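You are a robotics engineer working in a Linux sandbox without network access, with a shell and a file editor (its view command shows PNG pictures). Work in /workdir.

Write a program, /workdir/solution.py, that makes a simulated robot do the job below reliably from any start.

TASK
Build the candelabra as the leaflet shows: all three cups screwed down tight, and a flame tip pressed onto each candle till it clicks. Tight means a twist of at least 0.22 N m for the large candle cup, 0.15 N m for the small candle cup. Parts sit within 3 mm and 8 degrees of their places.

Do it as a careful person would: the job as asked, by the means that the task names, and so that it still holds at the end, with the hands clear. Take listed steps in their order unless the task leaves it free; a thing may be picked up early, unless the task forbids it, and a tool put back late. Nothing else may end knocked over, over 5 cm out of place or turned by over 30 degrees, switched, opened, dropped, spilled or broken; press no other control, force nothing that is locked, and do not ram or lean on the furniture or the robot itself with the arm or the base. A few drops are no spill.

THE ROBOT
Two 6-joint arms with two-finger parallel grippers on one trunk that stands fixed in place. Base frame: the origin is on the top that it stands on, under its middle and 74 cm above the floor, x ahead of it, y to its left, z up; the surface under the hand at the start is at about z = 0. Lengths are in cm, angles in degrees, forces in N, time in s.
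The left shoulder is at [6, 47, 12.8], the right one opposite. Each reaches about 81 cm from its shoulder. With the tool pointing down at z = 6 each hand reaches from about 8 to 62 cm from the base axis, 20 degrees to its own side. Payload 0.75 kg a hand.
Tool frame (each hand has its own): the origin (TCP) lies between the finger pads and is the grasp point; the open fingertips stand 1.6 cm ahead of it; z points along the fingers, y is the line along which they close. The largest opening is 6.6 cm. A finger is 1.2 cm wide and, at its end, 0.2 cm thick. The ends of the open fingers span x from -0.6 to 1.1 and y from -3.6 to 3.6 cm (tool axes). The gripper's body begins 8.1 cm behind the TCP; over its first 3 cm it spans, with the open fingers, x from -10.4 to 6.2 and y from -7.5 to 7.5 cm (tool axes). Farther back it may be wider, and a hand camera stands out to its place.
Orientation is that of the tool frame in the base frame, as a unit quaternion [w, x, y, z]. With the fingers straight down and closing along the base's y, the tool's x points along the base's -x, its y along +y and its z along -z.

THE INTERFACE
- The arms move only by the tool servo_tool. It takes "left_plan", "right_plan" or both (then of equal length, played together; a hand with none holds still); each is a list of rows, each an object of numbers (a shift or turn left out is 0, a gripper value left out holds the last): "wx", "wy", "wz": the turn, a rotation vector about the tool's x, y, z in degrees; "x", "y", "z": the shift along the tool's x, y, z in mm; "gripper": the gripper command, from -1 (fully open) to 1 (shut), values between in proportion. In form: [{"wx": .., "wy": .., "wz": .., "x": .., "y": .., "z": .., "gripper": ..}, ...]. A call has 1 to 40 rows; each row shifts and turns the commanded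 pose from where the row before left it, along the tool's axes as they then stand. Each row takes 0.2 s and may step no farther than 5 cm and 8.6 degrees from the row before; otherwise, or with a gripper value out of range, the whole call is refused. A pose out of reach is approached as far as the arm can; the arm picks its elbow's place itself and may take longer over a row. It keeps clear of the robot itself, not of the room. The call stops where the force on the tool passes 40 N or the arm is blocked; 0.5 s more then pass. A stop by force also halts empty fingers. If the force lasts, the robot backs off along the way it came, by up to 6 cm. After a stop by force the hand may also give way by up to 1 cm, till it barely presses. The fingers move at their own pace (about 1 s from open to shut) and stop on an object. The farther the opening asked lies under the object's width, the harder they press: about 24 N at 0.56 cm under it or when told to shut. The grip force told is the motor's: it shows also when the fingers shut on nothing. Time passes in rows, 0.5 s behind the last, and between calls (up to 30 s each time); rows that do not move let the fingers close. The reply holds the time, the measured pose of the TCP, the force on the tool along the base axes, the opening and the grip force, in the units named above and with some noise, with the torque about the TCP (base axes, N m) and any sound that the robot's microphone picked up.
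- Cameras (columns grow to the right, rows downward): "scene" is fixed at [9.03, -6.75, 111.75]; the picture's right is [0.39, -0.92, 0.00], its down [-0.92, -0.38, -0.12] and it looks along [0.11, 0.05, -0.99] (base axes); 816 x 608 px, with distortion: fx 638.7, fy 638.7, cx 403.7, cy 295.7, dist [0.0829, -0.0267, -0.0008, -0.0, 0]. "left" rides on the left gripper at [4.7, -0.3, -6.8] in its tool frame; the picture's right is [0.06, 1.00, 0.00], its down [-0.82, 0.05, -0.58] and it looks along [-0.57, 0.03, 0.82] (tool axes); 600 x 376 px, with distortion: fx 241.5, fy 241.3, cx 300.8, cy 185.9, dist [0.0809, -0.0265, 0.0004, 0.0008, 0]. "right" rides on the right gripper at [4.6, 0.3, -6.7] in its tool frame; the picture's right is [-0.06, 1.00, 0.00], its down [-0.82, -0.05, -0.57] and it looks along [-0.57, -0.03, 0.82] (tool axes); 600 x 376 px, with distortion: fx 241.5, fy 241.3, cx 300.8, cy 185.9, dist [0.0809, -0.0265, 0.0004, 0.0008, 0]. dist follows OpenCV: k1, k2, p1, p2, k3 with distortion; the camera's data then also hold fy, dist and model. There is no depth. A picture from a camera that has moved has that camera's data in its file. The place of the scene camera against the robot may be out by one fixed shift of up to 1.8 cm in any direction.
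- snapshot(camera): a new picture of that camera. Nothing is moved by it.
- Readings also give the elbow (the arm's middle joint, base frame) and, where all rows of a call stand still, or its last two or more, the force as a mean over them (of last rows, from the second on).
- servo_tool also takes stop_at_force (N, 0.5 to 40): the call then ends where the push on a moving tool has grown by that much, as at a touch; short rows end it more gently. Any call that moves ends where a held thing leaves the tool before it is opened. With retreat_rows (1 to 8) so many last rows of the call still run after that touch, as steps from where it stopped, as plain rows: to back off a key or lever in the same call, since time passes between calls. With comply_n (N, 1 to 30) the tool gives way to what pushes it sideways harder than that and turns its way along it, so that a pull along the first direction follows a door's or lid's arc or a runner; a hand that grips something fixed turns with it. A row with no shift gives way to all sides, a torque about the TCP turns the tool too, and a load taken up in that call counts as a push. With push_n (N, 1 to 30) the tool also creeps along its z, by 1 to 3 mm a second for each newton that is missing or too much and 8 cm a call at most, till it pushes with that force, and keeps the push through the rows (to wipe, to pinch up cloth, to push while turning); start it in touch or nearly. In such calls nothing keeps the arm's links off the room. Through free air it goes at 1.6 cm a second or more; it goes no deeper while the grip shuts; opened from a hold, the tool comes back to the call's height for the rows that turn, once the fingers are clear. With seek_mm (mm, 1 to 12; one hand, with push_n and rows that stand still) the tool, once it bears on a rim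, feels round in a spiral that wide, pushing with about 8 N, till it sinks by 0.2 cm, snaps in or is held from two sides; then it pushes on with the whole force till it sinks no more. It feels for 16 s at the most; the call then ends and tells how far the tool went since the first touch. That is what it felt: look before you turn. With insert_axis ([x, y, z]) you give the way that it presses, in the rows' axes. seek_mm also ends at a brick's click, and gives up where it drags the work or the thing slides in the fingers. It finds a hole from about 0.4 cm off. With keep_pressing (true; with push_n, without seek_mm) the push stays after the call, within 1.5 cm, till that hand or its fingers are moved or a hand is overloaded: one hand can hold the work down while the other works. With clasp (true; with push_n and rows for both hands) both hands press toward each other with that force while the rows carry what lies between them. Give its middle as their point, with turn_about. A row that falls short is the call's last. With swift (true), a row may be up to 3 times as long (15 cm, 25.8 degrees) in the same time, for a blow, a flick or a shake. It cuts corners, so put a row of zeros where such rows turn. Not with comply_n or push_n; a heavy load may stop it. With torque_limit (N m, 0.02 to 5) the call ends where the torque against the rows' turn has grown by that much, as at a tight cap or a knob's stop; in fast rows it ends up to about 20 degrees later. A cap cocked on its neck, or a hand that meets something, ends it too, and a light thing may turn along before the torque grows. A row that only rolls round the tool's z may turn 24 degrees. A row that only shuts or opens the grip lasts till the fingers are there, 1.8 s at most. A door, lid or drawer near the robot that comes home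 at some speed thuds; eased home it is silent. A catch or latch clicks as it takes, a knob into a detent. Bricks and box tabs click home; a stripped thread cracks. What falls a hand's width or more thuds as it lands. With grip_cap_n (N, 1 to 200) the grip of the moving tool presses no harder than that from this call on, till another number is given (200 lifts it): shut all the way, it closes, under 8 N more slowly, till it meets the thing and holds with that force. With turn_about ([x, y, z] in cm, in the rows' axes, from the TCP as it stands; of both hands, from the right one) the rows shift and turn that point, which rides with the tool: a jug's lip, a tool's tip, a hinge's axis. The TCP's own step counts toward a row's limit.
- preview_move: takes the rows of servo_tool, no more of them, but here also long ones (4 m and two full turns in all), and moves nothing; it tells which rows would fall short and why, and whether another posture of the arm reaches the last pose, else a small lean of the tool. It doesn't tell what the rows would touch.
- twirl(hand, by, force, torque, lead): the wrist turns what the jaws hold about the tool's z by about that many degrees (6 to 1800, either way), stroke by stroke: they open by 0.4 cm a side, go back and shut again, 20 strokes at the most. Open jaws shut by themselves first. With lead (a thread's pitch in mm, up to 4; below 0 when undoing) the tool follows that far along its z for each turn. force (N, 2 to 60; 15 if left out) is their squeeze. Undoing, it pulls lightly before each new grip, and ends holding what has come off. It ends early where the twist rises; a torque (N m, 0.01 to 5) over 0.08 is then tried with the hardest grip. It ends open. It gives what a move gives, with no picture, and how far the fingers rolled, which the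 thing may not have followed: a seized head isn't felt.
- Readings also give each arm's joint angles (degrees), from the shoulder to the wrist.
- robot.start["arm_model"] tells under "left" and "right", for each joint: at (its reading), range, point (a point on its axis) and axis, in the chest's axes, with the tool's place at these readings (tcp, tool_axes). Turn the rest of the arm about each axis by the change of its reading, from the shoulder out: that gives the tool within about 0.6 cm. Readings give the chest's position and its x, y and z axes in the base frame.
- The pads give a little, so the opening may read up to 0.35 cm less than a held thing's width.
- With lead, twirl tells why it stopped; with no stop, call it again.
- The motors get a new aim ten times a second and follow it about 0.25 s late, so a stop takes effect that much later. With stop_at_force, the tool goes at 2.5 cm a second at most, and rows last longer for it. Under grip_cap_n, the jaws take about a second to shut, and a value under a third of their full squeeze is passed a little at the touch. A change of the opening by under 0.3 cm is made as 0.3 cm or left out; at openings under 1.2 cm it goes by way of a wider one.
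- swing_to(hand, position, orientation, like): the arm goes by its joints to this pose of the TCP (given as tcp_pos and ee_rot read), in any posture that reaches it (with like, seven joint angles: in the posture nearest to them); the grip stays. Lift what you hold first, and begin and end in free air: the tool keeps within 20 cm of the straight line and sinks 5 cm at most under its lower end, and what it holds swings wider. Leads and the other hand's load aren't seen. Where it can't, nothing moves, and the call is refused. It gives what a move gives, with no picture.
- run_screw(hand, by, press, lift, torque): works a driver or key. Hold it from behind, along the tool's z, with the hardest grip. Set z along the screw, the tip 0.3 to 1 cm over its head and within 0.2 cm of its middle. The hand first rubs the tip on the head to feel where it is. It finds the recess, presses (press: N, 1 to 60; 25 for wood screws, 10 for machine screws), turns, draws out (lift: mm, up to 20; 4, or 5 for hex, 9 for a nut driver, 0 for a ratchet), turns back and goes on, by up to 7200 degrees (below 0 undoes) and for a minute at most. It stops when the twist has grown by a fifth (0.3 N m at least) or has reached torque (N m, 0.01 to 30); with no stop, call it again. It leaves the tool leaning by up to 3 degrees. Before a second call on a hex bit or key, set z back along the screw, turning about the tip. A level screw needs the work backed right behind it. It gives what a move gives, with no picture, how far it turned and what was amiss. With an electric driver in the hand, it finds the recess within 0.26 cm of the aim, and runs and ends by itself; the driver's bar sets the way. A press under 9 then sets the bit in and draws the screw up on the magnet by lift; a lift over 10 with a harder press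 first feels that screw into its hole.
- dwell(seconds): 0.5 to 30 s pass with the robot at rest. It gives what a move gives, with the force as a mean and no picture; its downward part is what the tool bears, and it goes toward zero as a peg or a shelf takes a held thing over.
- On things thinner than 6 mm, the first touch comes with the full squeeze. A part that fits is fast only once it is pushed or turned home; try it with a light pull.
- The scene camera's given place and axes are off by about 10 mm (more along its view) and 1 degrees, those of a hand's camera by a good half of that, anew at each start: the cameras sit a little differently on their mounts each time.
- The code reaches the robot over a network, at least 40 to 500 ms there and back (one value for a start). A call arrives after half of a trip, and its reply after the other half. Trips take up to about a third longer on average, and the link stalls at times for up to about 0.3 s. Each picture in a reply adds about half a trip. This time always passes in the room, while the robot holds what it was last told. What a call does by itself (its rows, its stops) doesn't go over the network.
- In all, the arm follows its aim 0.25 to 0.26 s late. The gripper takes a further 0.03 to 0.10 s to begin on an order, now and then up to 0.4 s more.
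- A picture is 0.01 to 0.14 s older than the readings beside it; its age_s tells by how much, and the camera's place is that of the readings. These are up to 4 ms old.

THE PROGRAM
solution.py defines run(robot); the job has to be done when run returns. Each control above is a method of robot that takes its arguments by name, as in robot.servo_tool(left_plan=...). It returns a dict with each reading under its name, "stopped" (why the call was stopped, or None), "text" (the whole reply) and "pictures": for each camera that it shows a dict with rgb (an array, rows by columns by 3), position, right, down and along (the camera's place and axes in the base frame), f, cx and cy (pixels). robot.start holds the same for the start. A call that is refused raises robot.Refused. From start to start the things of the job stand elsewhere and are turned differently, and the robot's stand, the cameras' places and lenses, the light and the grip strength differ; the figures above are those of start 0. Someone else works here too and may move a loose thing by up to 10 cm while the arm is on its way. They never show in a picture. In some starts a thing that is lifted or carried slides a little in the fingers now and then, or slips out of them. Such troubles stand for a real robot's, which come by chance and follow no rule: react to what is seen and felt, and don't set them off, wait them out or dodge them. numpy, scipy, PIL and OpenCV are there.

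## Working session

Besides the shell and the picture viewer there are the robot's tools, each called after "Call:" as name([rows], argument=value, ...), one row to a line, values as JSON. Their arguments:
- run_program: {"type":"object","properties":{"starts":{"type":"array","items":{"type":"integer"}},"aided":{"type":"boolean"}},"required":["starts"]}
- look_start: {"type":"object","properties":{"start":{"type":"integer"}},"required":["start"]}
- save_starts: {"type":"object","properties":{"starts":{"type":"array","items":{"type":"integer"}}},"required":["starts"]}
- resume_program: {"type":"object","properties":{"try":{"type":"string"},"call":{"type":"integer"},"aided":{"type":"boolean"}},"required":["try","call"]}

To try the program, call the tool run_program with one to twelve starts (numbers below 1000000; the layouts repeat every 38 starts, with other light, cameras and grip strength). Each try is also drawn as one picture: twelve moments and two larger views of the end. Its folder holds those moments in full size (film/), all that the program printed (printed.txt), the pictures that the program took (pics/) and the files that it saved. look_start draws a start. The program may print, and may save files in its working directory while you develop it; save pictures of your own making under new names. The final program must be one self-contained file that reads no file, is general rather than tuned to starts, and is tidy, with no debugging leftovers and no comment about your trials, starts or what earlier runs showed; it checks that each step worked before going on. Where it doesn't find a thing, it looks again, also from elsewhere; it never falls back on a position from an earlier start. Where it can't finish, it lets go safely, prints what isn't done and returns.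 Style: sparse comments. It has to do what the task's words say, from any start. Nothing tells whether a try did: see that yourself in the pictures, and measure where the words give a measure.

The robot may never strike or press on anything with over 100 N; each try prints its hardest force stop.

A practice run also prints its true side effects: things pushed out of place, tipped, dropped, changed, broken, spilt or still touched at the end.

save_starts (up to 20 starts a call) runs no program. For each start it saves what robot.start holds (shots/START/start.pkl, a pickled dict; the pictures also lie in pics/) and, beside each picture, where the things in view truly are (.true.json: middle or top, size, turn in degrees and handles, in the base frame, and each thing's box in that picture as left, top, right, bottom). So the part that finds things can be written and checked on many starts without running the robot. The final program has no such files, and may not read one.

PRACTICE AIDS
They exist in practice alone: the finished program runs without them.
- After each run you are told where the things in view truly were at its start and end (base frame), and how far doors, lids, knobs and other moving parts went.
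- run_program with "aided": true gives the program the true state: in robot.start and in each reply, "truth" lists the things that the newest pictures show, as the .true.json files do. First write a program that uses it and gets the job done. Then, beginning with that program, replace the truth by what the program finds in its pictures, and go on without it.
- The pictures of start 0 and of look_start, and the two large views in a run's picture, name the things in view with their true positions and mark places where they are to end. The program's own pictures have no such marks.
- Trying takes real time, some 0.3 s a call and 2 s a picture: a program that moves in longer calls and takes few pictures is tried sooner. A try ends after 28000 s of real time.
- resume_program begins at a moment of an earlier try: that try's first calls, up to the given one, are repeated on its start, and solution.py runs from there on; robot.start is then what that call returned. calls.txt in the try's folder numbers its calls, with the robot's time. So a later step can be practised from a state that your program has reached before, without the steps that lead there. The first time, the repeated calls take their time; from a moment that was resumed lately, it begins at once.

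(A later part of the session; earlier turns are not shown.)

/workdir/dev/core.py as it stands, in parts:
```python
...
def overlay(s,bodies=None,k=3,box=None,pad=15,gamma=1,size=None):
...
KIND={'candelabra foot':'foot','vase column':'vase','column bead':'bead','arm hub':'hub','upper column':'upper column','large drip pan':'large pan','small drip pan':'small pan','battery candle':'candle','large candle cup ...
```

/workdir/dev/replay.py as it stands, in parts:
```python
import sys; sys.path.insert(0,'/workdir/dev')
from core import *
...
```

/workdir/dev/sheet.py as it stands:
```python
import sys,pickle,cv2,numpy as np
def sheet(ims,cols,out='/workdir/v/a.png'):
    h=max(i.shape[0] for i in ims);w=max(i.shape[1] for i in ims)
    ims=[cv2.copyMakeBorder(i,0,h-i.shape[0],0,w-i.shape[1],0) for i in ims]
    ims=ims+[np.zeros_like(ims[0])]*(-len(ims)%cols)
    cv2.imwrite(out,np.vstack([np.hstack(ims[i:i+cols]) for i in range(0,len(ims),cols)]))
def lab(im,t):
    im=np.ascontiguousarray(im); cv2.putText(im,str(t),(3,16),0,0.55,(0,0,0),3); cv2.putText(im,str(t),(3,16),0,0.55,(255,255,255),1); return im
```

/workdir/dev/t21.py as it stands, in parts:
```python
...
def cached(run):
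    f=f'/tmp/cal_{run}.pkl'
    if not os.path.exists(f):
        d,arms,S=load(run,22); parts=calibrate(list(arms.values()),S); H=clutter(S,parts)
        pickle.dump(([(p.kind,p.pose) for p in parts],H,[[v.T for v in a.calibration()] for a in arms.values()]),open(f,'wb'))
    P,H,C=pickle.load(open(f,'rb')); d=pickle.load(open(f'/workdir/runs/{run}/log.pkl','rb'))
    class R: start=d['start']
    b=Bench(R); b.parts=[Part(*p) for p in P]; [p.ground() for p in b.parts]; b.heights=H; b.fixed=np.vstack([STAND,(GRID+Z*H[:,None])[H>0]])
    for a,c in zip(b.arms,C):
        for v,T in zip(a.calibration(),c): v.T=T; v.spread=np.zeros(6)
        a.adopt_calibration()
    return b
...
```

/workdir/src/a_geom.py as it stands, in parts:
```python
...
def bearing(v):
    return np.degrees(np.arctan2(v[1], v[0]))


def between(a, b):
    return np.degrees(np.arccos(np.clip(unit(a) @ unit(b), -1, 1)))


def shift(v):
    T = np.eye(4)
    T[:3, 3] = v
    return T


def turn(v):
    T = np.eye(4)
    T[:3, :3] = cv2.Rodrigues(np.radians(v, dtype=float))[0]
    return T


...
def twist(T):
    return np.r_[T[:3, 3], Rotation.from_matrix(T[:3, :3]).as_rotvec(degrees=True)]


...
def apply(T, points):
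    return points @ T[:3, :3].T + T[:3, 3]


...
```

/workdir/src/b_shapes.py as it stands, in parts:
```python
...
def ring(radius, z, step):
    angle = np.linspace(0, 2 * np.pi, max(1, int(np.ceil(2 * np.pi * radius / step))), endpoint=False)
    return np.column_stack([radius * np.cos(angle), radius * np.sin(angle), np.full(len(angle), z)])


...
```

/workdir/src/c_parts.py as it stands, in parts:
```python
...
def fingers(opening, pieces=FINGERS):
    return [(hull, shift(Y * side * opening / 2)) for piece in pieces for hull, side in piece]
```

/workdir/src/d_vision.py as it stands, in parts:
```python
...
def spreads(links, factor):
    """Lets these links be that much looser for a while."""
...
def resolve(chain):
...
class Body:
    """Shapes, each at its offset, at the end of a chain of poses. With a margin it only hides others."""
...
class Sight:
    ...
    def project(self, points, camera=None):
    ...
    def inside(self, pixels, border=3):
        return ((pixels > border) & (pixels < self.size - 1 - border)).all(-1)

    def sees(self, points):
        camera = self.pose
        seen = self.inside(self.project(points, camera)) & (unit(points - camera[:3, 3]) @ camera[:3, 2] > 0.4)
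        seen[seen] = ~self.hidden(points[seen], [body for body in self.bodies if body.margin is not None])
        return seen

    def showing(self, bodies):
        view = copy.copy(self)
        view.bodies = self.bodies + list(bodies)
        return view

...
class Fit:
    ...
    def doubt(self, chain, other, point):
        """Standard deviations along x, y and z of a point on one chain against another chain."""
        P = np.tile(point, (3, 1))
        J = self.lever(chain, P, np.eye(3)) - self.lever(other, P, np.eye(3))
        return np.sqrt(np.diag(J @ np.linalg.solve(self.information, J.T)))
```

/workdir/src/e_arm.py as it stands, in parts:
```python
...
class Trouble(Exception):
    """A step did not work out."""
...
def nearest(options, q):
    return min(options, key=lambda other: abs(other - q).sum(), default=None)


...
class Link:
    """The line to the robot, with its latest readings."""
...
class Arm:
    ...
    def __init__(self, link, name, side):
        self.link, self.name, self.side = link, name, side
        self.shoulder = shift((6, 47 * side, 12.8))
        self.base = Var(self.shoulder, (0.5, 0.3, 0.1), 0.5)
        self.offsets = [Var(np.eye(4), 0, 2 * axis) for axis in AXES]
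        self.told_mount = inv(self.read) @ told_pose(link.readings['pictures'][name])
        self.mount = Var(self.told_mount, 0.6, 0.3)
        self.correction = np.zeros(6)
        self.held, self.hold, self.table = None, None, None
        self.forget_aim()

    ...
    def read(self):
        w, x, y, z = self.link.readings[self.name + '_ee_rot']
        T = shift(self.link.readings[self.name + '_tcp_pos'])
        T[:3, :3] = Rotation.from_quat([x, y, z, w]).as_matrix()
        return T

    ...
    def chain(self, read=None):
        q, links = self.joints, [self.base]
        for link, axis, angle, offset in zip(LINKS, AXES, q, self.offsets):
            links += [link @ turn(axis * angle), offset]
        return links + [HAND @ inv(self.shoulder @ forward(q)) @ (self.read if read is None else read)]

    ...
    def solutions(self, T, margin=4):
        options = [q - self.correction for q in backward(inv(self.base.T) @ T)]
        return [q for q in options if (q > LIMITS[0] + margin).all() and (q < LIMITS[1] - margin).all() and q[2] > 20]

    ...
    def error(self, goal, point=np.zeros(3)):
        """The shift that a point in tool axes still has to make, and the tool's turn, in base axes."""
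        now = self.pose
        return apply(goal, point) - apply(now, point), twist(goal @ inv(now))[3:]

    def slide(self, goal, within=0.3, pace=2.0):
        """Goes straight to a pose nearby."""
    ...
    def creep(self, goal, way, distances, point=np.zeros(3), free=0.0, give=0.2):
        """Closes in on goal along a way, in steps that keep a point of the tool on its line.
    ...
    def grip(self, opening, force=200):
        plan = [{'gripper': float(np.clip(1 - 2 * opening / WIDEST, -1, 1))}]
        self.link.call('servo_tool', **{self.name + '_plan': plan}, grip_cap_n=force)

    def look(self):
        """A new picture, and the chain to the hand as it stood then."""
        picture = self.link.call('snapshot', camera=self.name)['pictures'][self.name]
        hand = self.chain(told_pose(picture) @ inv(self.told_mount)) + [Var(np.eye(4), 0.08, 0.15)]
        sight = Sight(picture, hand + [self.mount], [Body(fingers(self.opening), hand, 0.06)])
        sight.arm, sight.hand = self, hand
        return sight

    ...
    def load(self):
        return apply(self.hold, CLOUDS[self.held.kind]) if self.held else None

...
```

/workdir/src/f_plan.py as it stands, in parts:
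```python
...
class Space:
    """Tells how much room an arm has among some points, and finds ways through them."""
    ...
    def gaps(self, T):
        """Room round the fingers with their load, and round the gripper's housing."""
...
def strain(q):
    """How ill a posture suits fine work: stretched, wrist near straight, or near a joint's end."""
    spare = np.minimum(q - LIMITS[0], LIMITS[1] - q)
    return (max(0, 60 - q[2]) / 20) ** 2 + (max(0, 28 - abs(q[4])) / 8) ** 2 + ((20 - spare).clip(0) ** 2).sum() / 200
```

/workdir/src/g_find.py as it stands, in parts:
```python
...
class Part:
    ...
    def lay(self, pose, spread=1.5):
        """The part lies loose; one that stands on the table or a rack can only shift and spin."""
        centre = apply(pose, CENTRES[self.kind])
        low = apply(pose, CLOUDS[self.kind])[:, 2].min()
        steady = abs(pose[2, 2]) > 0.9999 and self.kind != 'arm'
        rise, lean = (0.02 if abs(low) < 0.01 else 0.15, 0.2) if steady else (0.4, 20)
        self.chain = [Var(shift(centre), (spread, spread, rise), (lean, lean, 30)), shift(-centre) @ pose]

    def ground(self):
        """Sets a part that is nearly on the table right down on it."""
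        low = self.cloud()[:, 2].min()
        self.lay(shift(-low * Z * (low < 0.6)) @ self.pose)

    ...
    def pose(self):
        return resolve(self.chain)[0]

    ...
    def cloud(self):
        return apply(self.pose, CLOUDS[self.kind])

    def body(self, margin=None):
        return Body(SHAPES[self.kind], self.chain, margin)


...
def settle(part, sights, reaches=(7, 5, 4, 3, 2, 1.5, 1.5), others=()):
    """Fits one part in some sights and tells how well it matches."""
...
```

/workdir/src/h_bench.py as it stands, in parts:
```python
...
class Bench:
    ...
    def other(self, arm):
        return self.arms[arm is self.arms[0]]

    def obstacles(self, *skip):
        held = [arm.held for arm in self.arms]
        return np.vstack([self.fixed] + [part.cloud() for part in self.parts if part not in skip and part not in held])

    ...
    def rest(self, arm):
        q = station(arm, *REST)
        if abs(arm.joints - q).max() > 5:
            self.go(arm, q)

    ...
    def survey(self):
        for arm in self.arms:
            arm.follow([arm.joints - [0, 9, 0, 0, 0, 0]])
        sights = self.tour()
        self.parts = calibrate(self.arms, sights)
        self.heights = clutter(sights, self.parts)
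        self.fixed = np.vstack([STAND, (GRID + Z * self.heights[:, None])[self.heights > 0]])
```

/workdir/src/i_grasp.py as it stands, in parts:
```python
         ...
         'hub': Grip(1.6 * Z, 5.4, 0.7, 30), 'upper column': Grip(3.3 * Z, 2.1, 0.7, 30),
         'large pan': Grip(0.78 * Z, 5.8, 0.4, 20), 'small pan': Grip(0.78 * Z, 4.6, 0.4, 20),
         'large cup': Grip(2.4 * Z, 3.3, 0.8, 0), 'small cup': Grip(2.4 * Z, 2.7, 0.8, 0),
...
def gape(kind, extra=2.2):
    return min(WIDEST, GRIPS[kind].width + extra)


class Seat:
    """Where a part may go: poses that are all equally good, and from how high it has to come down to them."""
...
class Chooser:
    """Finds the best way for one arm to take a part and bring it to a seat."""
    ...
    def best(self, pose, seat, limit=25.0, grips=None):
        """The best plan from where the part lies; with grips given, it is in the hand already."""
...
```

```bash
cd /workdir; cat > src/j_skills.py <<'EOF'
# ---------------------------------------------------------------- taking and fitting parts

CLOSE = (14, 11, 8, 6, 4, 3, 2, 1.5, 1.5)


class Hands(Bench):
    def near(self, point, within, *skip):
        held = [arm.held for arm in self.arms]
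        return [p for p in self.parts if p not in skip and p not in held and norm(p.cloud() - point, axis=1).min() < within]

    def resight(self, arm, part):
        """Looks at a loose part. Returns its pose as this arm will meet it, or None if it is not there."""
        sight, before = self.look(arm), part.pose
        part.lay(before)
        with spreads(sight.hand[-1:], 2):
            score = settle(part, [sight], CLOSE, self.near(part.centre, 8, part))
        note('resight', part.kind, score, sight, part)
        if score < 0.45:
            part.lay(before)
            return None
        felt = resolve(sight.hand[:-1])[0] @ inv(resolve(sight.hand)[0]) @ part.pose
        part.ground()
        return felt

    def take(self, plan, part):
        arm, size = plan.arm, GRIPS[part.kind].width
        arm.grip(WIDEST)
        self.go(arm, nearest(arm.solutions(part.pose @ plan.grip @ shift(-STANDOFF * Z)), plan.pick))
        for distances in ((4.5, 3), (2, 1.2, 0.6, 0.2, 0, 0)):
            expected = part.centre
            felt = self.resight(arm, part)
            if felt is None or norm(part.centre - expected) > 1.5:
                raise Trouble(f'the {part.kind} is not where it was')
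            goal = felt @ plan.grip
            arm.grip(gape(part.kind))
            left = arm.creep(goal, goal[:3, 2], distances, 1.0 * Z, free=0, give=0.5)
        note('reached', left, arm.error(goal))
        arm.grip(0)
        if abs(arm.opening - size) > 0.5:
            raise Trouble(f'the fingers missed the {part.kind}')
        arm.held, arm.hold = part, inv(plan.grip)
        goal = shift(4 * Z) @ goal
        arm.creep(goal, Z, (3.7, 3.3, 2.7, 1.5, 0))
        self.check_hold(arm)

    def held_body(self, sight, var):
        return Body(SHAPES[sight.arm.held.kind], sight.hand + var)

    def hold_links(self, arm):
        point = GRIPS[arm.held.kind].point
        return [Var(arm.hold @ shift(point), 0.3, 5), shift(-point)]

    def check_hold(self, arm):
        """Measures how the part sits in the fingers."""
        if abs(arm.opening - GRIPS[arm.held.kind].width) > 0.5:
            raise Trouble(f'the {arm.held.kind} slipped out of the fingers')
        sight, links = self.look(arm), self.hold_links(arm)
        view = sight.showing([self.held_body(sight, links)])
        fit = Fit([view], (25, 20, 16) + CLOSE)
        note('hold', arm, fit.score(), view, twist(inv(links[0].prior) @ links[0].T))
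        arm.hold = resolve(links)[0]

    def viewpoints(self, arm, hover, point):
        """Two tool poses near hover from which the camera sees a point past the part that it holds."""
        sight, space = arm.last_sight, Space(arm, self.obstacles(), load=arm.load())
        patch, options = point + ring(0.7, 0, 0.8), []
        for offset in np.vstack([ring(2, 0, 1.5), ring(3.5, 0.5, 2.3)]):
            T = shift(offset) @ hover
            view = copy.copy(sight)
            view.chain = [T, arm.mount]
            view.bodies = [Body(fingers(arm.opening), [T], 0.2), Body(SHAPES[arm.held.kind], [T, arm.hold], 0.2)]
            q = nearest(arm.solutions(T), arm.joints)
            if q is not None and min(space.gaps(T)) > 0.7:
                seen = view.sees(patch) & view.inside(view.project(patch), 25)
                options.append((seen.mean() - 0.03 * norm(offset) - 0.1 * strain(q), T, point - view.pose[:3, 3]))
        pairs = [(a[0] + b[0] + min(between(a[2], b[2]), 25) / 25, a[1], b[1]) for a, b in itertools.combinations(options, 2)]
        return max(pairs, key=first)[1:] if pairs else [hover]

    def gauge(self, arm, sights, host, point):
        """Fits the held part and the work round a point to some sights, all as this arm meets them."""
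        links, work = self.hold_links(arm), [p for p in self.near(point, 6) if p.chain[0] is host.chain[0]]
        bodies = [part.body() for part in work]
        for var in {link for part in work for link in part.chain if isinstance(link, Var)}:
            var.prior = var.T
        views = [sight.showing(bodies + [self.held_body(sight, links)]) for sight in sights]
        with spreads([sight.hand[-1] for sight in sights], 0.1):
            fit = Fit(views, CLOSE)
        arm.hold = resolve(links)[0]
        note('gauge', arm, fit, views, host, point, links)
        return fit

    def carry(self, plan, host, offset, lead):
        """Brings the held part over its seat, at offset from host, and measures both."""
        arm = plan.arm
        hover = shift((lead + 2.5) * Z) @ host.pose @ offset @ inv(arm.hold)
        self.go(arm, nearest(arm.solutions(hover), plan.put))
        entry, sights = apply(host.pose @ offset, lead * Z), []
        for T in self.viewpoints(arm, hover, entry):
            arm.slide(T)
            sights.append(self.look(arm))
        self.gauge(arm, sights, host, entry)
        return sights

    def lower(self, arm, target, heights, free, give=0.25):
        """Lowers the held part toward a pose, through these heights over it. Returns the height reached."""
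        return arm.creep(target @ inv(arm.hold), -target[:3, 2], heights, arm.hold[:3, 3], free, give)

    def release(self, arm, back=4.0):
        arm.grip(gape(arm.held.kind, 1.0))
        arm.held = None
        goal = arm.pose @ shift(-back * Z)
        arm.creep(goal, -goal[:3, 2], np.linspace(back, 0, 5)[1:])
EOF
python - <<'EOF'
p='/workdir/src/e_arm.py'; s=open(p).read()
s=s.replace("sight.arm, sight.hand = self, hand\n","sight.arm, sight.hand, self.last_sight = self, hand, sight\n")
s=s.replace("self.held, self.hold, self.table = None, None, None","self.held = self.hold = self.table = self.last_sight = None")
s=s.replace('''        plan = [{'gripper': float(np.clip(1 - 2 * opening / WIDEST, -1, 1))}]
        self.link.call''','''        if abs(opening - self.opening) < 0.1:
            return
        plan = [{'gripper': float(np.clip(1 - 2 * opening / WIDEST, -1, 1))}]
        self.link.call''')
open(p,'w').write(s)
p='/workdir/src/g_find.py'; s=open(p).read()
s=s.replace('''    def ground(self):''','''    def mount(self, host, offset, play, lean, spin):
        self.chain = host.chain + [Var(offset, play, (lean, lean, spin))]

    def ground(self):''')
open(p,'w').write(s)
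EOF
cat > dev/harness.py <<'EOF'
import sys; sys.path.insert(0,'/workdir/dev')
from core import *
import core,traceback,io
LOG=[]; STATE=dict(truth=None,n=0,k=0,keep=True); DBG=open('debug.txt','w',buffering=1)
def dbg(*a): print(f"#{STATE['n']}",*[round(float(x),2) if isinstance(x,(float,np.floating)) else x for x in a],file=DBG)
_call=Link.call
def call(self,name,**k):
    r=_call(self,name,**k); STATE['n']+=1
    if r.get('truth'): STATE['truth']=r['truth']
    if r['stopped']: dbg('STOP',name,r['stopped'])
    for key in r:
        if 'sound' in key or 'heard' in key: dbg('SOUND',key,r[key])
    STATE['last']=r
    if name=='snapshot' and STATE['keep']: LOG.append(dict(n=STATE['n'],cam=k['camera'],pic=r['pictures'][k['camera']],state={a:b for a,b in self.readings.items() if a not in('pictures','text','truth')},truth=r.get('truth')))
    return r
Link.call=call
def save(robot): pickle.dump(dict(start=robot.start,log=LOG),open('log.pkl','wb'))
def pic(name,ims):
    sheet(ims,min(3,len(ims)),f"n{STATE['n']:04d}_{name.replace(' ','_')}.jpg")
def truth(kind,near=None):
    T=[t for t in STATE['truth'] or [] if KIND.get(t['name'])==kind]
    if near is not None: T.sort(key=lambda t:norm(t['centre']-near))
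    return [(t['centre'],t['yaw'],t.get('tilt')) for t in T]
def note(what,*a):
    if what=='resight':
        kind,score,sight,part=a; dbg(what,kind,score,part.centre,twist(sight.hand[-1].T)); pic('see_'+kind,[overlay(sight,[part.body()],k=1,box=(0,0,600,376))])
    elif what=='hold':
        arm,score,view,d=a; dbg(what,arm.held.kind,score,'open',arm.opening,d); pic('hold_'+arm.held.kind,[overlay(view,k=1.5,box=(0,0,600,376))])
    elif what=='gauge':
        arm,fit,views,host,point,links=a
        dbg(what,arm.held.kind,[round(float(fit.score(b)),2) for b in views[-1].bodies if b.margin is None],'hold',twist(inv(links[0].prior)@links[0].T),'foot',twist(inv(host.chain[0].prior)@host.chain[0].T),'doubt',10*fit.doubt(host.chain,views[-1].hand+links,point))
        pic('gauge_'+arm.held.kind,[overlay(v,k=1.5,box=(100,0,500,376)) for v in views])
    else: dbg(what,*a)
core.note=note
def checkpoint(b,name):
    link=b.link; r=link.robot; rd=link.readings; link.robot=None; link.readings=None
    pickle.dump((b,STATE['n']),open(f'ck_{name}.pkl','wb')); link.robot=r; link.readings=rd; dbg('CHECKPOINT',name)
def restore(robot,path):
    b,STATE['n']=pickle.load(open('/workdir/runs/'+path,'rb')); b.link.robot=robot; b.link.readings=robot.start; return b
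EOF
cat > solution.py <<'EOF'
import sys; sys.path.insert(0,'/workdir/dev')
from harness import *
def run(robot):
    try:
        b=Hands(robot); b.survey(); [p.ground() for p in b.parts]; save(robot); STATE['keep']=False
        b.link.call('dwell',seconds=.5); checkpoint(b,'survey')
        foot=b.parts[0]
        seat=Seat([shift((22,-8,0))@s for s in SPINS])
        plan=min(filter(None,[Chooser(a,'foot',b.obstacles(foot)).best(foot.pose,seat) for a in b.arms]),key=lambda p:p.cost); a=plan.arm
        b.take(plan,foot); dbg(truth('foot'),a.pose@a.hold,b.link.readings[a.name+'_force'])
        b.go(a,nearest(a.solutions(shift(4*Z)@plan.pose@inv(a.hold)),plan.put)); b.check_hold(a); dbg(truth('foot'),a.pose@a.hold)
        dbg('left',b.lower(a,plan.pose,(3,2,1.3,.8,.4,.1,-.1,-.3,-.5),.8)); dbg(truth('foot'),a.pose@a.hold)
        b.release(a); foot.lay(plan.pose); dbg(truth('foot')); b.rest(a)
        b.link.call('dwell',seconds=.5); checkpoint(b,'foot')
    except Exception: dbg(traceback.format_exc()); print('failed')
EOF
cd dev; python - <<'EOF'
import json,glob,numpy as np
for n in range(38):
    T={}
    for f in glob.glob(f'/workdir/shots/{n}/pics/*.true.json'):
        j=json.load(open(f))
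        for t in (j if isinstance(j,list) else j['things']): T[(t['name'],*t['centre'])]=t
    c=np.array([t['centre'][:2] for t in T.values() if 'foot' not in t['name']]); f=[t['centre'][:2] for t in T.values() if 'foot' in t['name']]
    print(n,len(T),f,round(np.hypot(*(c-[22,-8]).T).min()),end=' | ')
EOF
```

```text
0 16 [[37.0, -4.0]] 1 | 1 16 [[20.3, 17.1]] 5 | 2 16 [[14.8, -7.6]] 6 | 3 16 [[28.1, -9.5]] 9 | 4 16 [[16.3, -2.3]] 11 | 5 16 [[42.9, -9.4]] 5 | 6 16 [[22.1, 0.2]] 11 | 7 16 [[43.0, 3.4]] 5 | 8 16 [[18.8, 8.4]] 2 | 9 16 [[37.8, -0.6]] 7 | 10 16 [[34.4, -5.1]] 4 | 11 16 [[12.9, -3.8]] 9 | 12 16 [[10.4, -17.4]] 8 | 13 16 [[37.6, -14.3]] 6 | 14 16 [[17.0, -17.0]] 9 | 15 16 [[37.0, -4.7]] 6 | 16 16 [[13.9, -7.7]] 13 | 17 16 [[14.1, -0.2]] 15 | 18 16 [[28.2, -1.6]] 12 | 19 16 [[29.3, 0.9]] 6 | 20 16 [[15.3, -12.9]] 11 | 21 16 [[32.1, -1.7]] 7 | 22 16 [[24.7, -4.5]] 7 | 23 16 [[19.9, -11.6]] 9 | 24 16 [[15.3, -2.2]] 15 | 25 16 [[14.7, -3.7]] 11 | 26 16 [[33.8, -8.8]] 2 | 27 16 [[32.2, 2.9]] 5 | 28 16 [[40.8, -10.3]] 3 | 29 16 [[31.1, -4.6]] 8 | 30 16 [[20.8, -18.7]] 10 | 31 16 [[14.7, -8.5]] 12 | 32 16 [[13.2, -16.8]] 5 | 33 16 [[39.2, 0.5]] 6 | 34 16 [[36.3, -9.1]] 9 | 35 16 [[17.6, -5.3]] 11 | 36 16 [[16.6, 4.3]] 10 | 37 16 [[33.4, -9.5]] 4 | 
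```

Call:
run_program(starts=[18], aided=true)

```text
start 18: the program ran to its end; ended at 187 s after 86 calls; force stops 0; side effects: none; picture: runs/013_start18/film.png
truly, at the start (base frame, cm): candelabra foot middle [28.2, -1.6, 9.9], turned 121.0 degrees; vase column middle [46.0, 10.9, 2.4], turned 178.0 degrees; column bead middle [10.2, -11.8, 1.0], turned -161.0 degrees; arm hub middle [23.5, 30.1, 1.4], turned 133.0 degrees; upper column middle [52.5, -32.0, 2.8], turned 100.0 degrees; large drip pan middle [35.1, -26.0, 2.6], turned -90.0 degrees; candle arm middle [10.2, 28.3, 0.7], turned -51.0 degrees; small drip pan middle [35.1, -34.5, 2.6], turned -90.0 degrees; candle arm middle [35.8, 15.7, 2.7], turned 150.0 degrees; small drip pan middle [35.1, -17.5, 2.6], turned -90.0 degrees; battery candle middle [39.0, -44.3, 3.4], turned -51.0 degrees; battery candle middle [49.5, -38.3, 3.4], turned -158.0 degrees; battery candle middle [14.3, -27.3, 3.4], turned 142.0 degrees; large candle cup middle [17.1, 12.6, 1.7], turned -109.0 degrees; small candle cup middle [18.1, -19.3, 1.7], turned -80.0 degrees; small candle cup middle [21.5, -45.1, 1.7], turned 165.0 degrees
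truly, at the end (base frame, cm): candelabra foot middle [22.1, -7.7, 9.9], turned 112.0 degrees; vase column middle [46.0, 10.9, 2.4], turned 178.0 degrees; column bead middle [10.2, -11.8, 1.0], turned -161.0 degrees; arm hub middle [23.5, 30.1, 1.4], turned 133.0 degrees; upper column middle [52.5, -32.0, 2.8], turned 100.0 degrees; large drip pan middle [35.1, -26.0, 2.6], turned -90.0 degrees; candle arm middle [10.2, 28.3, 0.7], turned -51.0 degrees; small drip pan middle [35.1, -34.5, 2.6], turned -90.0 degrees; candle arm middle [35.8, 15.7, 2.7], turned 150.0 degrees; small drip pan middle [35.1, -17.5, 2.6], turned -90.0 degrees; battery candle middle [39.0, -44.3, 3.4], turned -51.0 degrees; battery candle middle [49.5, -38.3, 3.4], turned -158.0 degrees; battery candle middle [14.3, -27.3, 3.4], turned 142.0 degrees; large candle cup middle [17.1, 12.6, 1.7], turned -109.0 degrees; small candle cup middle [18.1, -19.3, 1.7], turned -80.0 degrees; small candle cup middle [21.5, -45.1, 1.7], turned 165.0 degrees
```

```bash
cd /workdir/runs/013_start18; cat debug.txt; ls; tail -3 calls.txt | cut -c1-200; python -c "
import sys; sys.path.insert(0,'/workdir/dev')
from sheet import *; import glob
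sheet([cv2.resize(cv2.imread(f),(600,376)) for f in sorted(glob.glob('n*.jpg'))],2)"
```

```text
#50 CHECKPOINT survey
#52 resight foot 0.81 [28.07 -1.72  9.86] [ 0.01  0.    0.03  0.02 -0.26 -0.01]
#56 resight foot 0.82 [28.02 -1.66  9.85] [ 0.03  0.    0.06 -0.03 -0.15  0.01]
#62 reached 0.01 (array([ 0.01, -0.06,  0.02]), array([ 0.12,  0.24, -0.25]))
#69 hold foot 0.85 open 0.73 [ 0.13 -0.22  0.12 -2.65 -1.51  0.01]
#69 [([28.4, -2.1, 13.4], 121.0, 1)] [[ 0.99  0.11 -0.01 28.27]
 [-0.11  0.99  0.02 -2.43]
 [ 0.01 -0.02  1.    3.45]
 [ 0.    0.    0.    1.  ]] [-3.3, 7.6, -19.2]
#71 hold foot 0.85 open 0.73 [ 0.02 -0.04 -0.02  0.26  0.18  0.  ]
#71 [([22.4, -7.6, 14.0], 113.0, 1)] [[ 0.97  0.26  0.   22.1 ]
 [-0.26  0.97 -0.01 -7.64]
 [-0.01  0.01  1.    4.12]
 [ 0.    0.    0.    1.  ]]
#79 left 0.03
#79 [([22.1, -7.8, 9.9], 112.0, 1)] [[ 0.96  0.26 -0.   21.97]
 [-0.26  0.96  0.01 -8.2 ]
 [ 0.01 -0.01  1.    0.03]
 [ 0.    0.    0.    1.  ]]
#84 [([22.1, -7.7, 9.9], 112.0, 0)]
#86 CHECKPOINT foot
calls.txt
ck_foot.pkl
ck_survey.pkl
debug.txt
film
film.png
log.pkl
n0052_see_foot.jpg
n0056_see_foot.jpg
n0069_hold_foot.jpg
n0071_hold_foot.jpg
pics
printed.txt
solution.py
84 180.7 s servo_tool
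85 185.6 s servo_tool
86 186.8 s dwell
```

View /workdir/v/a.png

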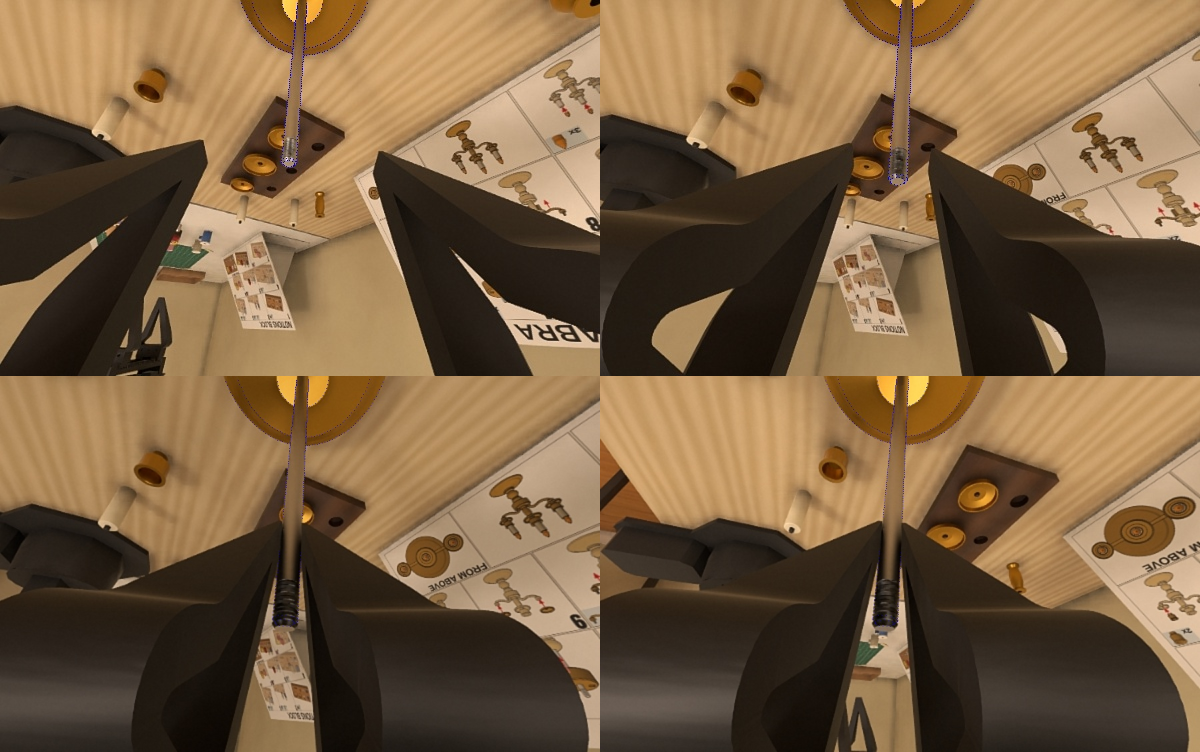

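```bash
cd /workdir; cat > solution.py <<'EOF'
import sys; sys.path.insert(0,'/workdir/dev')
from harness import *
def run(robot):
    try:
        STATE['keep']=False; b=restore(robot,'013_start18/ck_foot.pkl'); foot=b.parts[0]
        foot.chain=[Var(foot.pose@shift(15*Z),(.4,.4,.1),(.3,.3,0)),shift(-15*Z)]
        for kind,z,fall in (('vase',3,5),('bead',7.8,4),('hub',9.8,3),('upper column',12.55,0),('large pan',18.15,0)):
            part=[p for p in b.parts if p.kind==kind][0]; lead=19.7-z
            spins=SPINS if kind!='hub' else [turn(Z*(a-bearing(foot.pose[:,0]))) for a in (-10,0,10,170,180,190)]
            seat=Seat([foot.pose@shift(z*Z)@s for s in spins],lead,fall)
            plan=min(filter(None,[Chooser(a,kind,b.obstacles(part)).best(part.pose,seat) for a in b.arms]),key=lambda p:p.cost); a=plan.arm
            dbg('PLAN',kind,a.name,plan.cost,between(-plan.grip[:3,2],Z),plan.fall,plan.pick,plan.put)
            b.rest(b.other(a)); b.take(plan,part); offset=inv(foot.pose)@plan.pose
            b.carry(plan,foot,offset,lead); target=foot.pose@offset
            left=b.lower(a,target,lead+np.array([2,1.4,1,.7,.45,.25]),0); dbg('above',left-lead,a.error(target@inv(a.hold),a.hold[:3,3]),truth(kind),truth('foot'))
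            left=b.lower(a,target,lead+np.array([.1,-.1,-.3,-.5,-.8]),99); dbg('in',left-lead,a.error(target@inv(a.hold),a.hold[:3,3]),truth(kind),truth('foot'),b.link.readings[a.name+'_force'])
            if left>lead-.5: b.check_hold(a); break
            left=b.lower(a,target,np.r_[np.arange(lead-1.5,plan.fall+.6,-.8),plan.fall+.3,plan.fall+.1],99,.4); dbg('down',left,a.error(target@inv(a.hold),a.hold[:3,3]),truth(kind),truth('foot'),b.link.readings[a.name+'_force'])
            b.release(a); part.mount(foot,offset,.02,.2,4); dbg(truth(kind),truth('foot'))
            b.link.call('dwell',seconds=.5); checkpoint(b,kind.replace(' ','_'))
    except Exception: dbg(traceback.format_exc()); print('failed')
EOF
```

```text
(no output)
```

Call:
resume_program(try="013_start18", call=86, aided=true)

```text
start 18: the program ran to its end; ended at 310 s after 90 calls; force stops 0; side effects: cd bead is still touched; picture: runs/014_start18/film.png
truly, at the start (base frame, cm): candelabra foot middle [28.2, -1.6, 9.9], turned 121.0 degrees; vase column middle [46.0, 10.9, 2.4], turned 178.0 degrees; column bead middle [10.2, -11.8, 1.0], turned -161.0 degrees; arm hub middle [23.5, 30.1, 1.4], turned 133.0 degrees; upper column middle [52.5, -32.0, 2.8], turned 100.0 degrees; large drip pan middle [35.1, -26.0, 2.6], turned -90.0 degrees; candle arm middle [10.2, 28.3, 0.7], turned -51.0 degrees; small drip pan middle [35.1, -34.5, 2.6], turned -90.0 degrees; candle arm middle [35.8, 15.7, 2.7], turned 150.0 degrees; small drip pan middle [35.1, -17.5, 2.6], turned -90.0 degrees; battery candle middle [39.0, -44.3, 3.4], turned -51.0 degrees; battery candle middle [49.5, -38.3, 3.4], turned -158.0 degrees; battery candle middle [14.3, -27.3, 3.4],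 turned 142.0 degrees; large candle cup middle [17.1, 12.6, 1.7], turned -109.0 degrees; small candle cup middle [18.1, -19.3, 1.7], turned -80.0 degrees; small candle cup middle [21.5, -45.1, 1.7], turned 165.0 degrees
truly, at the end (base frame, cm): candelabra foot middle [22.1, -7.7, 9.9], turned 113.0 degrees; vase column middle [22.1, -7.7, 5.4], turned -124.0 degrees; column bead middle [21.9, -7.6, 20.8], turned 1.0 degrees; arm hub middle [23.5, 30.1, 1.4], turned 133.0 degrees; upper column middle [52.5, -32.0, 2.8], turned 100.0 degrees; large drip pan middle [35.1, -26.0, 2.6], turned -90.0 degrees; candle arm middle [10.2, 28.3, 0.7], turned -51.0 degrees; candle arm middle [35.8, 15.7, 2.7], turned 150.0 degrees; small drip pan middle [35.1, -17.5, 2.6], turned -90.0 degrees; battery candle middle [39.0, -44.3, 3.4], turned -51.0 degrees; battery candle middle [49.5, -38.3, 3.4], turned -158.0 degrees; battery candle middle [14.3, -27.3, 3.4], turned 142.0 degrees; large candle cup middle [17.1, 12.6, 1.7], turned -109.0 degrees; small candle cup middle [18.1, -19.3, 1.7], turned -80.0 degrees; flame tip middle [32.4, 34.2, 3.7], turned -89.0 degrees; flame tip middle [32.6, 27.2, 3.7], turned -89.0 degrees
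```

```bash
cd /workdir; cat > dev/show.py <<'EOF'
import sys,glob; sys.path.insert(0,'/workdir/dev')
from sheet import *
fs=[f for p in sys.argv[2:] for f in sorted(glob.glob(f'/workdir/runs/{sys.argv[1]}/n*{p}*.jpg'))]
ims=[]
for f in fs:
    im=cv2.imread(f); k=420/im.shape[0]; ims.append(lab(cv2.resize(im,None,fx=k,fy=k,interpolation=cv2.INTER_AREA),f.split('/')[-1]))
rows=[[]]
for im in ims:
    if sum(i.shape[1] for i in rows[-1])+im.shape[1]>1900 and rows[-1]: rows.append([])
    rows[-1].append(im)
sheet([np.hstack(r) for r in rows],1)
EOF
cat runs/014_start18/debug.txt; python dev/show.py 014_start18 hold gauge
```

```text
#86 PLAN vase right 3.26 55.0 0.0 [ 49.54  51.55  62.34  56.74  23.63 -67.65] [  44.89   28.94   99.17   53.72   78.52 -127.74]
#88 resight vase 0.83 [45.79 10.83  2.4 ] [ 0.05 -0.    0.04  0.01 -0.06 -0.02]
#92 resight vase 0.78 [45.82 10.77  2.4 ] [ 0.09 -0.    0.07  0.01  0.   -0.01]
#98 reached 0.03 (array([-0.03,  0.02, -0.02]), array([-0.18, -0.1 ,  0.4 ]))
#105 hold vase 0.7 open 3.67 [ 0.01  0.02 -0.04  0.33 -0.51 -0.05]
#112 gauge vase [0.75, 0.65] hold [-0.   -0.01 -0.    0.15 -0.12 -2.74] foot [-0.19  0.07  0.1  -0.   -0.01 -0.  ] doubt [2.63 0.83 0.24]
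#118 above 0.35 (array([ -0.15,  -0.12, -17.05]), array([-0.45,  0.46,  0.06])) [([22.2, -7.7, 22.4], -121.0, 1)] [([22.1, -7.7, 9.9], 112.0, 0)]
#123 in -0.83 (array([  0.05,  -0.05, -15.87]), array([-0.18,  0.07, -0.29])) [([22.0, -7.7, 21.2], -121.0, 0)] [([22.1, -7.7, 9.9], 112.0, 0)] [1.4, 1.0, 3.5]
#132 down 9.29 (array([ 0.02, -0.03, -9.29]), array([-0.2 , -0.06,  0.06])) [([22.0, -7.8, 14.7], -121.0, 0)] [([22.1, -7.7, 9.9], 113.0, 0)] [2.3, 6.3, 5.6]
#137 [([22.1, -7.7, 5.4], -124.0, 0)] [([22.1, -7.7, 9.9], 113.0, 0)]
#138 CHECKPOINT vase
#138 PLAN bead right 3.37 45.0 0.0 [108.    15.57 128.13 -60.73  53.78 134.13] [  49.66   27.68   87.17   39.8    88.02 -123.22]
#142 resight bead 0.79 [ 10.07 -11.98   1.  ] [ 0.05 -0.    0.05  0.    0.05 -0.  ]
#146 resight bead 0.72 [ 10.05 -12.     1.  ] [ 0.06 -0.    0.06  0.01  0.01 -0.01]
#152 reached 0.04 (array([ 0.02,  0.03, -0.04]), array([-0.14, -0.19, -0.21]))
#159 hold bead 0.46 open 3.04 [-0.14 -0.07  0.03 -3.23  3.16 -0.02]
#166 gauge bead [0.73, 0.56] hold [ 0.02 -0.01  0.01 -1.15  2.85 -0.15] foot [-0.   -0.04 -0.02  0.02 -0.01 -0.  ] doubt [3.09 0.85 0.32]
#172 above 0.3 (array([ -0.07,  -0.18, -12.2 ]), array([-0.43,  0.19, -0.26])) [([22.0, -7.6, 21.0], 1.0, 7)] [([22.1, -7.7, 9.9], 113.0, 0)]
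#175 in 0.12 (array([  0.01,  -0.18, -12.02]), array([-0.81, -0.28,  0.15])) [([21.9, -7.6, 20.8], 1.0, 8)] [([22.1, -7.7, 9.9], 113.0, 0)] [6.9, 8.0, 7.0]
#176 hold bead 0.61 open 3.04 [-0.01 -0.01  0.   -0.88 -0.12  0.  ]
```

View /workdir/v/a.png

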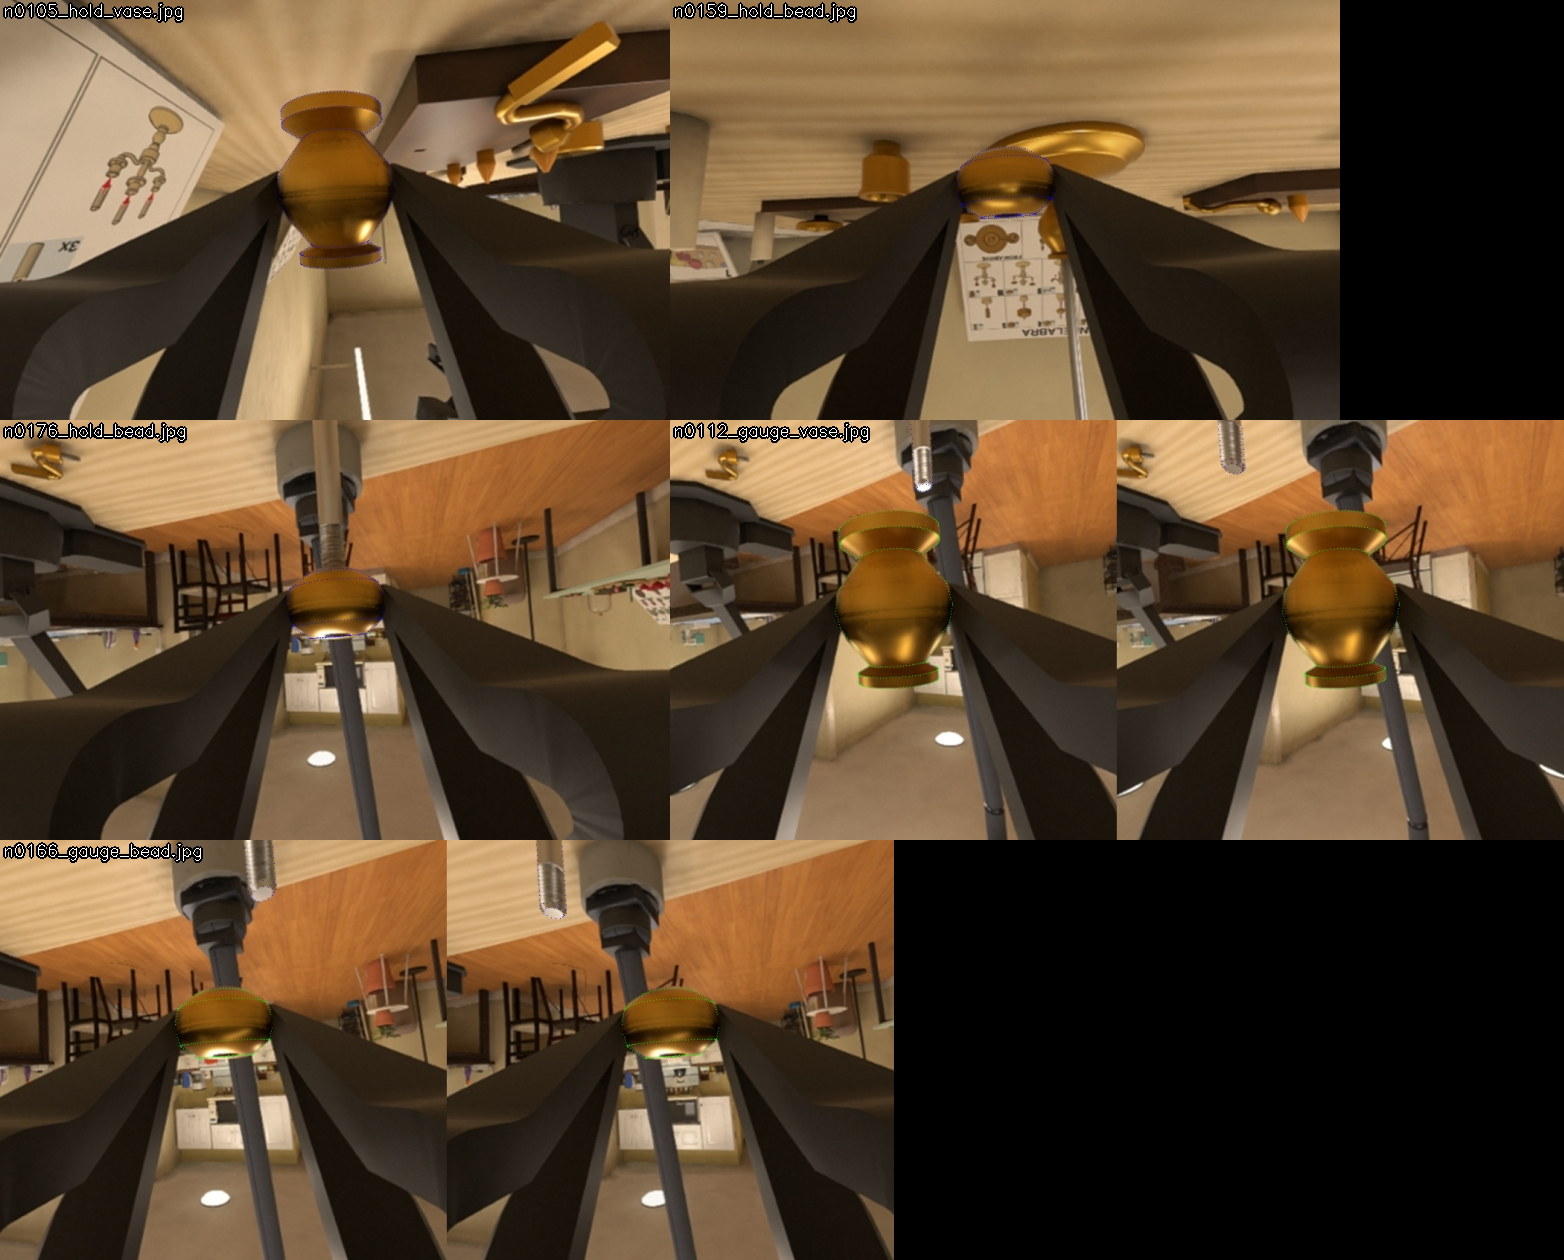

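```bash
cd /workdir; ls runs/014_start18/pics | head -30; cat dev/prof.py; python - <<'EOF'
import sys,glob; sys.path.insert(0,'/workdir/dev')
from sheet import *
fs=sorted(glob.glob('/workdir/runs/014_start18/pics/*right*.png'))[-4:]
sheet([cv2.resize(cv2.imread(f)[120:210,245:355],None,fx=7,fy=7,interpolation=cv2.INTER_CUBIC) for f in fs],2)
EOF
```

```text
111_right.json
111_right.png
115_right.json
115_right.png
129_right.json
129_right.png
134_right.json
134_right.png
137_right.json
137_right.png
170_right.json
170_right.png
175_right.json
175_right.png
189_right.json
189_right.png
193_right.json
193_right.png
196_right.json
196_right.png
207_right.json
207_right.png
from core import *
import core
def refine(SS,kinds,reaches=(3,2,2,1.5,1.5,1.5),step=.15,fix={}):
    """joint fit of all chain vars and the profile vertices of the named kinds (dev only)"""
    lat=[(k,i) for k in kinds for i,(s,_) in enumerate(SHAPES[k]) if isinstance(s,Lathe)]
    P0={ki:SHAPES[ki[0]][ki[1]][0].profile.copy() for ki in lat}
    for reach in reaches:
        f=Fit(SS,()); col={}; N=f.size
        for ki in lat: col[ki]=N; N+=P0[ki].size
        bias={}
        blocks=[]
        for S,b in f.pairs:
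            k=[k for k in kinds if SHAPES[k] is b.shapes]
            for i,(sh,off) in enumerate(b.shapes):
                one=Body([(sh,off)],b.chain); E=S.outline(one,[o if o is not b else Body([x for x in b.shapes if x[0] is not sh],b.chain) for o in S.bodies])
                if not len(E): continue
                T=b.pose; P,px,n,G=S.trace(T,E); o,tr=S.measure(px,n,reach,E[:,10:]); tr=tr*np.maximum(E[:,9],.4)
                J=np.zeros((len(E),N+1)); J[:,:f.size]=f.lever(b.chain,P,G)-f.lever(S.chain,P,G); J[:,N]=E[:,9]
                if k and (k[0],i) in col:
                    Q=apply(inv(off),E[:,:3]); rz=np.column_stack([np.hypot(Q[:,0],Q[:,1]),Q[:,2]]); A,B=sh.profile,sh.next
                    u=(((rz[:,None]-A)*(B-A)).sum(2)/((B-A)**2).sum(1)).clip(0,1); d=norm(A+(B-A)*u[...,None]-rz[:,None],axis=2); j=d.argmin(1); r=np.arange(len(j)); u=u[r,j]
                    Gl=G@(T@off)[:3,:3]; g=np.column_stack([(Gl[:,:2]*unit(Q[:,:2])).sum(1),Gl[:,2]]); c=col[k[0],i]
                    for a in (0,1):
                        J[r,c+2*j+a]+=g[:,a]*(1-u); J[r,c+2*((j+1)%len(A))+a]+=g[:,a]*u
                used=np.flatnonzero(J.any(0)); blocks.append((J[:,used],used,o,tr))
        st=np.r_[f.stiffness,np.zeros(N+1-f.size)]; pull=np.zeros(N+1); pull[:f.size]=-np.concatenate([twist(inv(v.prior)@v.T) for v in f.columns])*f.stiffness; st[N]=1
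        for ki,c in col.items():
            p=SHAPES[ki[0]][ki[1]][0].profile; w=np.full(p.shape,step**-2*4.); w[P0[ki]==0]=1e9
            for z in fix.get(ki[0],()): w[:,1][P0[ki][:,1]==z]=1e9
            # keep level faces level and upright faces upright
            st[c:c+p.size]=w.ravel(); pull[c:c+p.size]=(w*(P0[ki]-p)).ravel()
        C=np.zeros((N+1,N+1))
        for ki,c in col.items():
            p=P0[ki]
            for j in range(len(p)):
                j2=(j+1)%len(p)
                for a in(0,1):
                    if p[j,a]==p[j2,a]:
                        ix=[c+2*j+a,c+2*j2+a]; C[np.ix_(ix,ix)]+=1e7*np.array([[1,-1],[-1,1]])
        d=np.zeros(N+1)
        for it in range(4):
            H=np.diag(st)+C; g=pull.copy()
            for J,used,o,tr in blocks:
                w=tr/(1+((o-J@d[used])/(.3*reach))**2)/(.6*reach)**2; H[np.ix_(used,used)]+=J.T@(J*w[:,None]); g[used]+=J.T@(w*o)
            d=np.linalg.solve(H,g)
        for v,k in f.columns.items(): v.T=v.T@motion(d[k:k+6])
        for ki,c in col.items():
            sh,off=SHAPES[ki[0]][ki[1]]; p=(sh.profile+d[c:c+sh.profile.size].reshape(-1,2)).round(4); p[P0[ki]==0]=0; SHAPES[ki[0]][ki[1]]=(Lathe(p,sh.tone),off)
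    sd=np.sqrt(np.diag(np.linalg.inv(H))); print('edge bias px',d[N].round(2))
    for ki,c in col.items():
        p=SHAPES[ki[0]][ki[1]][0].profile; s=sd[c:c+p.size].reshape(-1,2)
        print(ki,' '.join('(%.2f%s,%.2f%s)'%(a[0],'?'*int(b[0]>.03),a[1],'?'*int(b[1]>.03)) for a,b in zip(p,s)))
```

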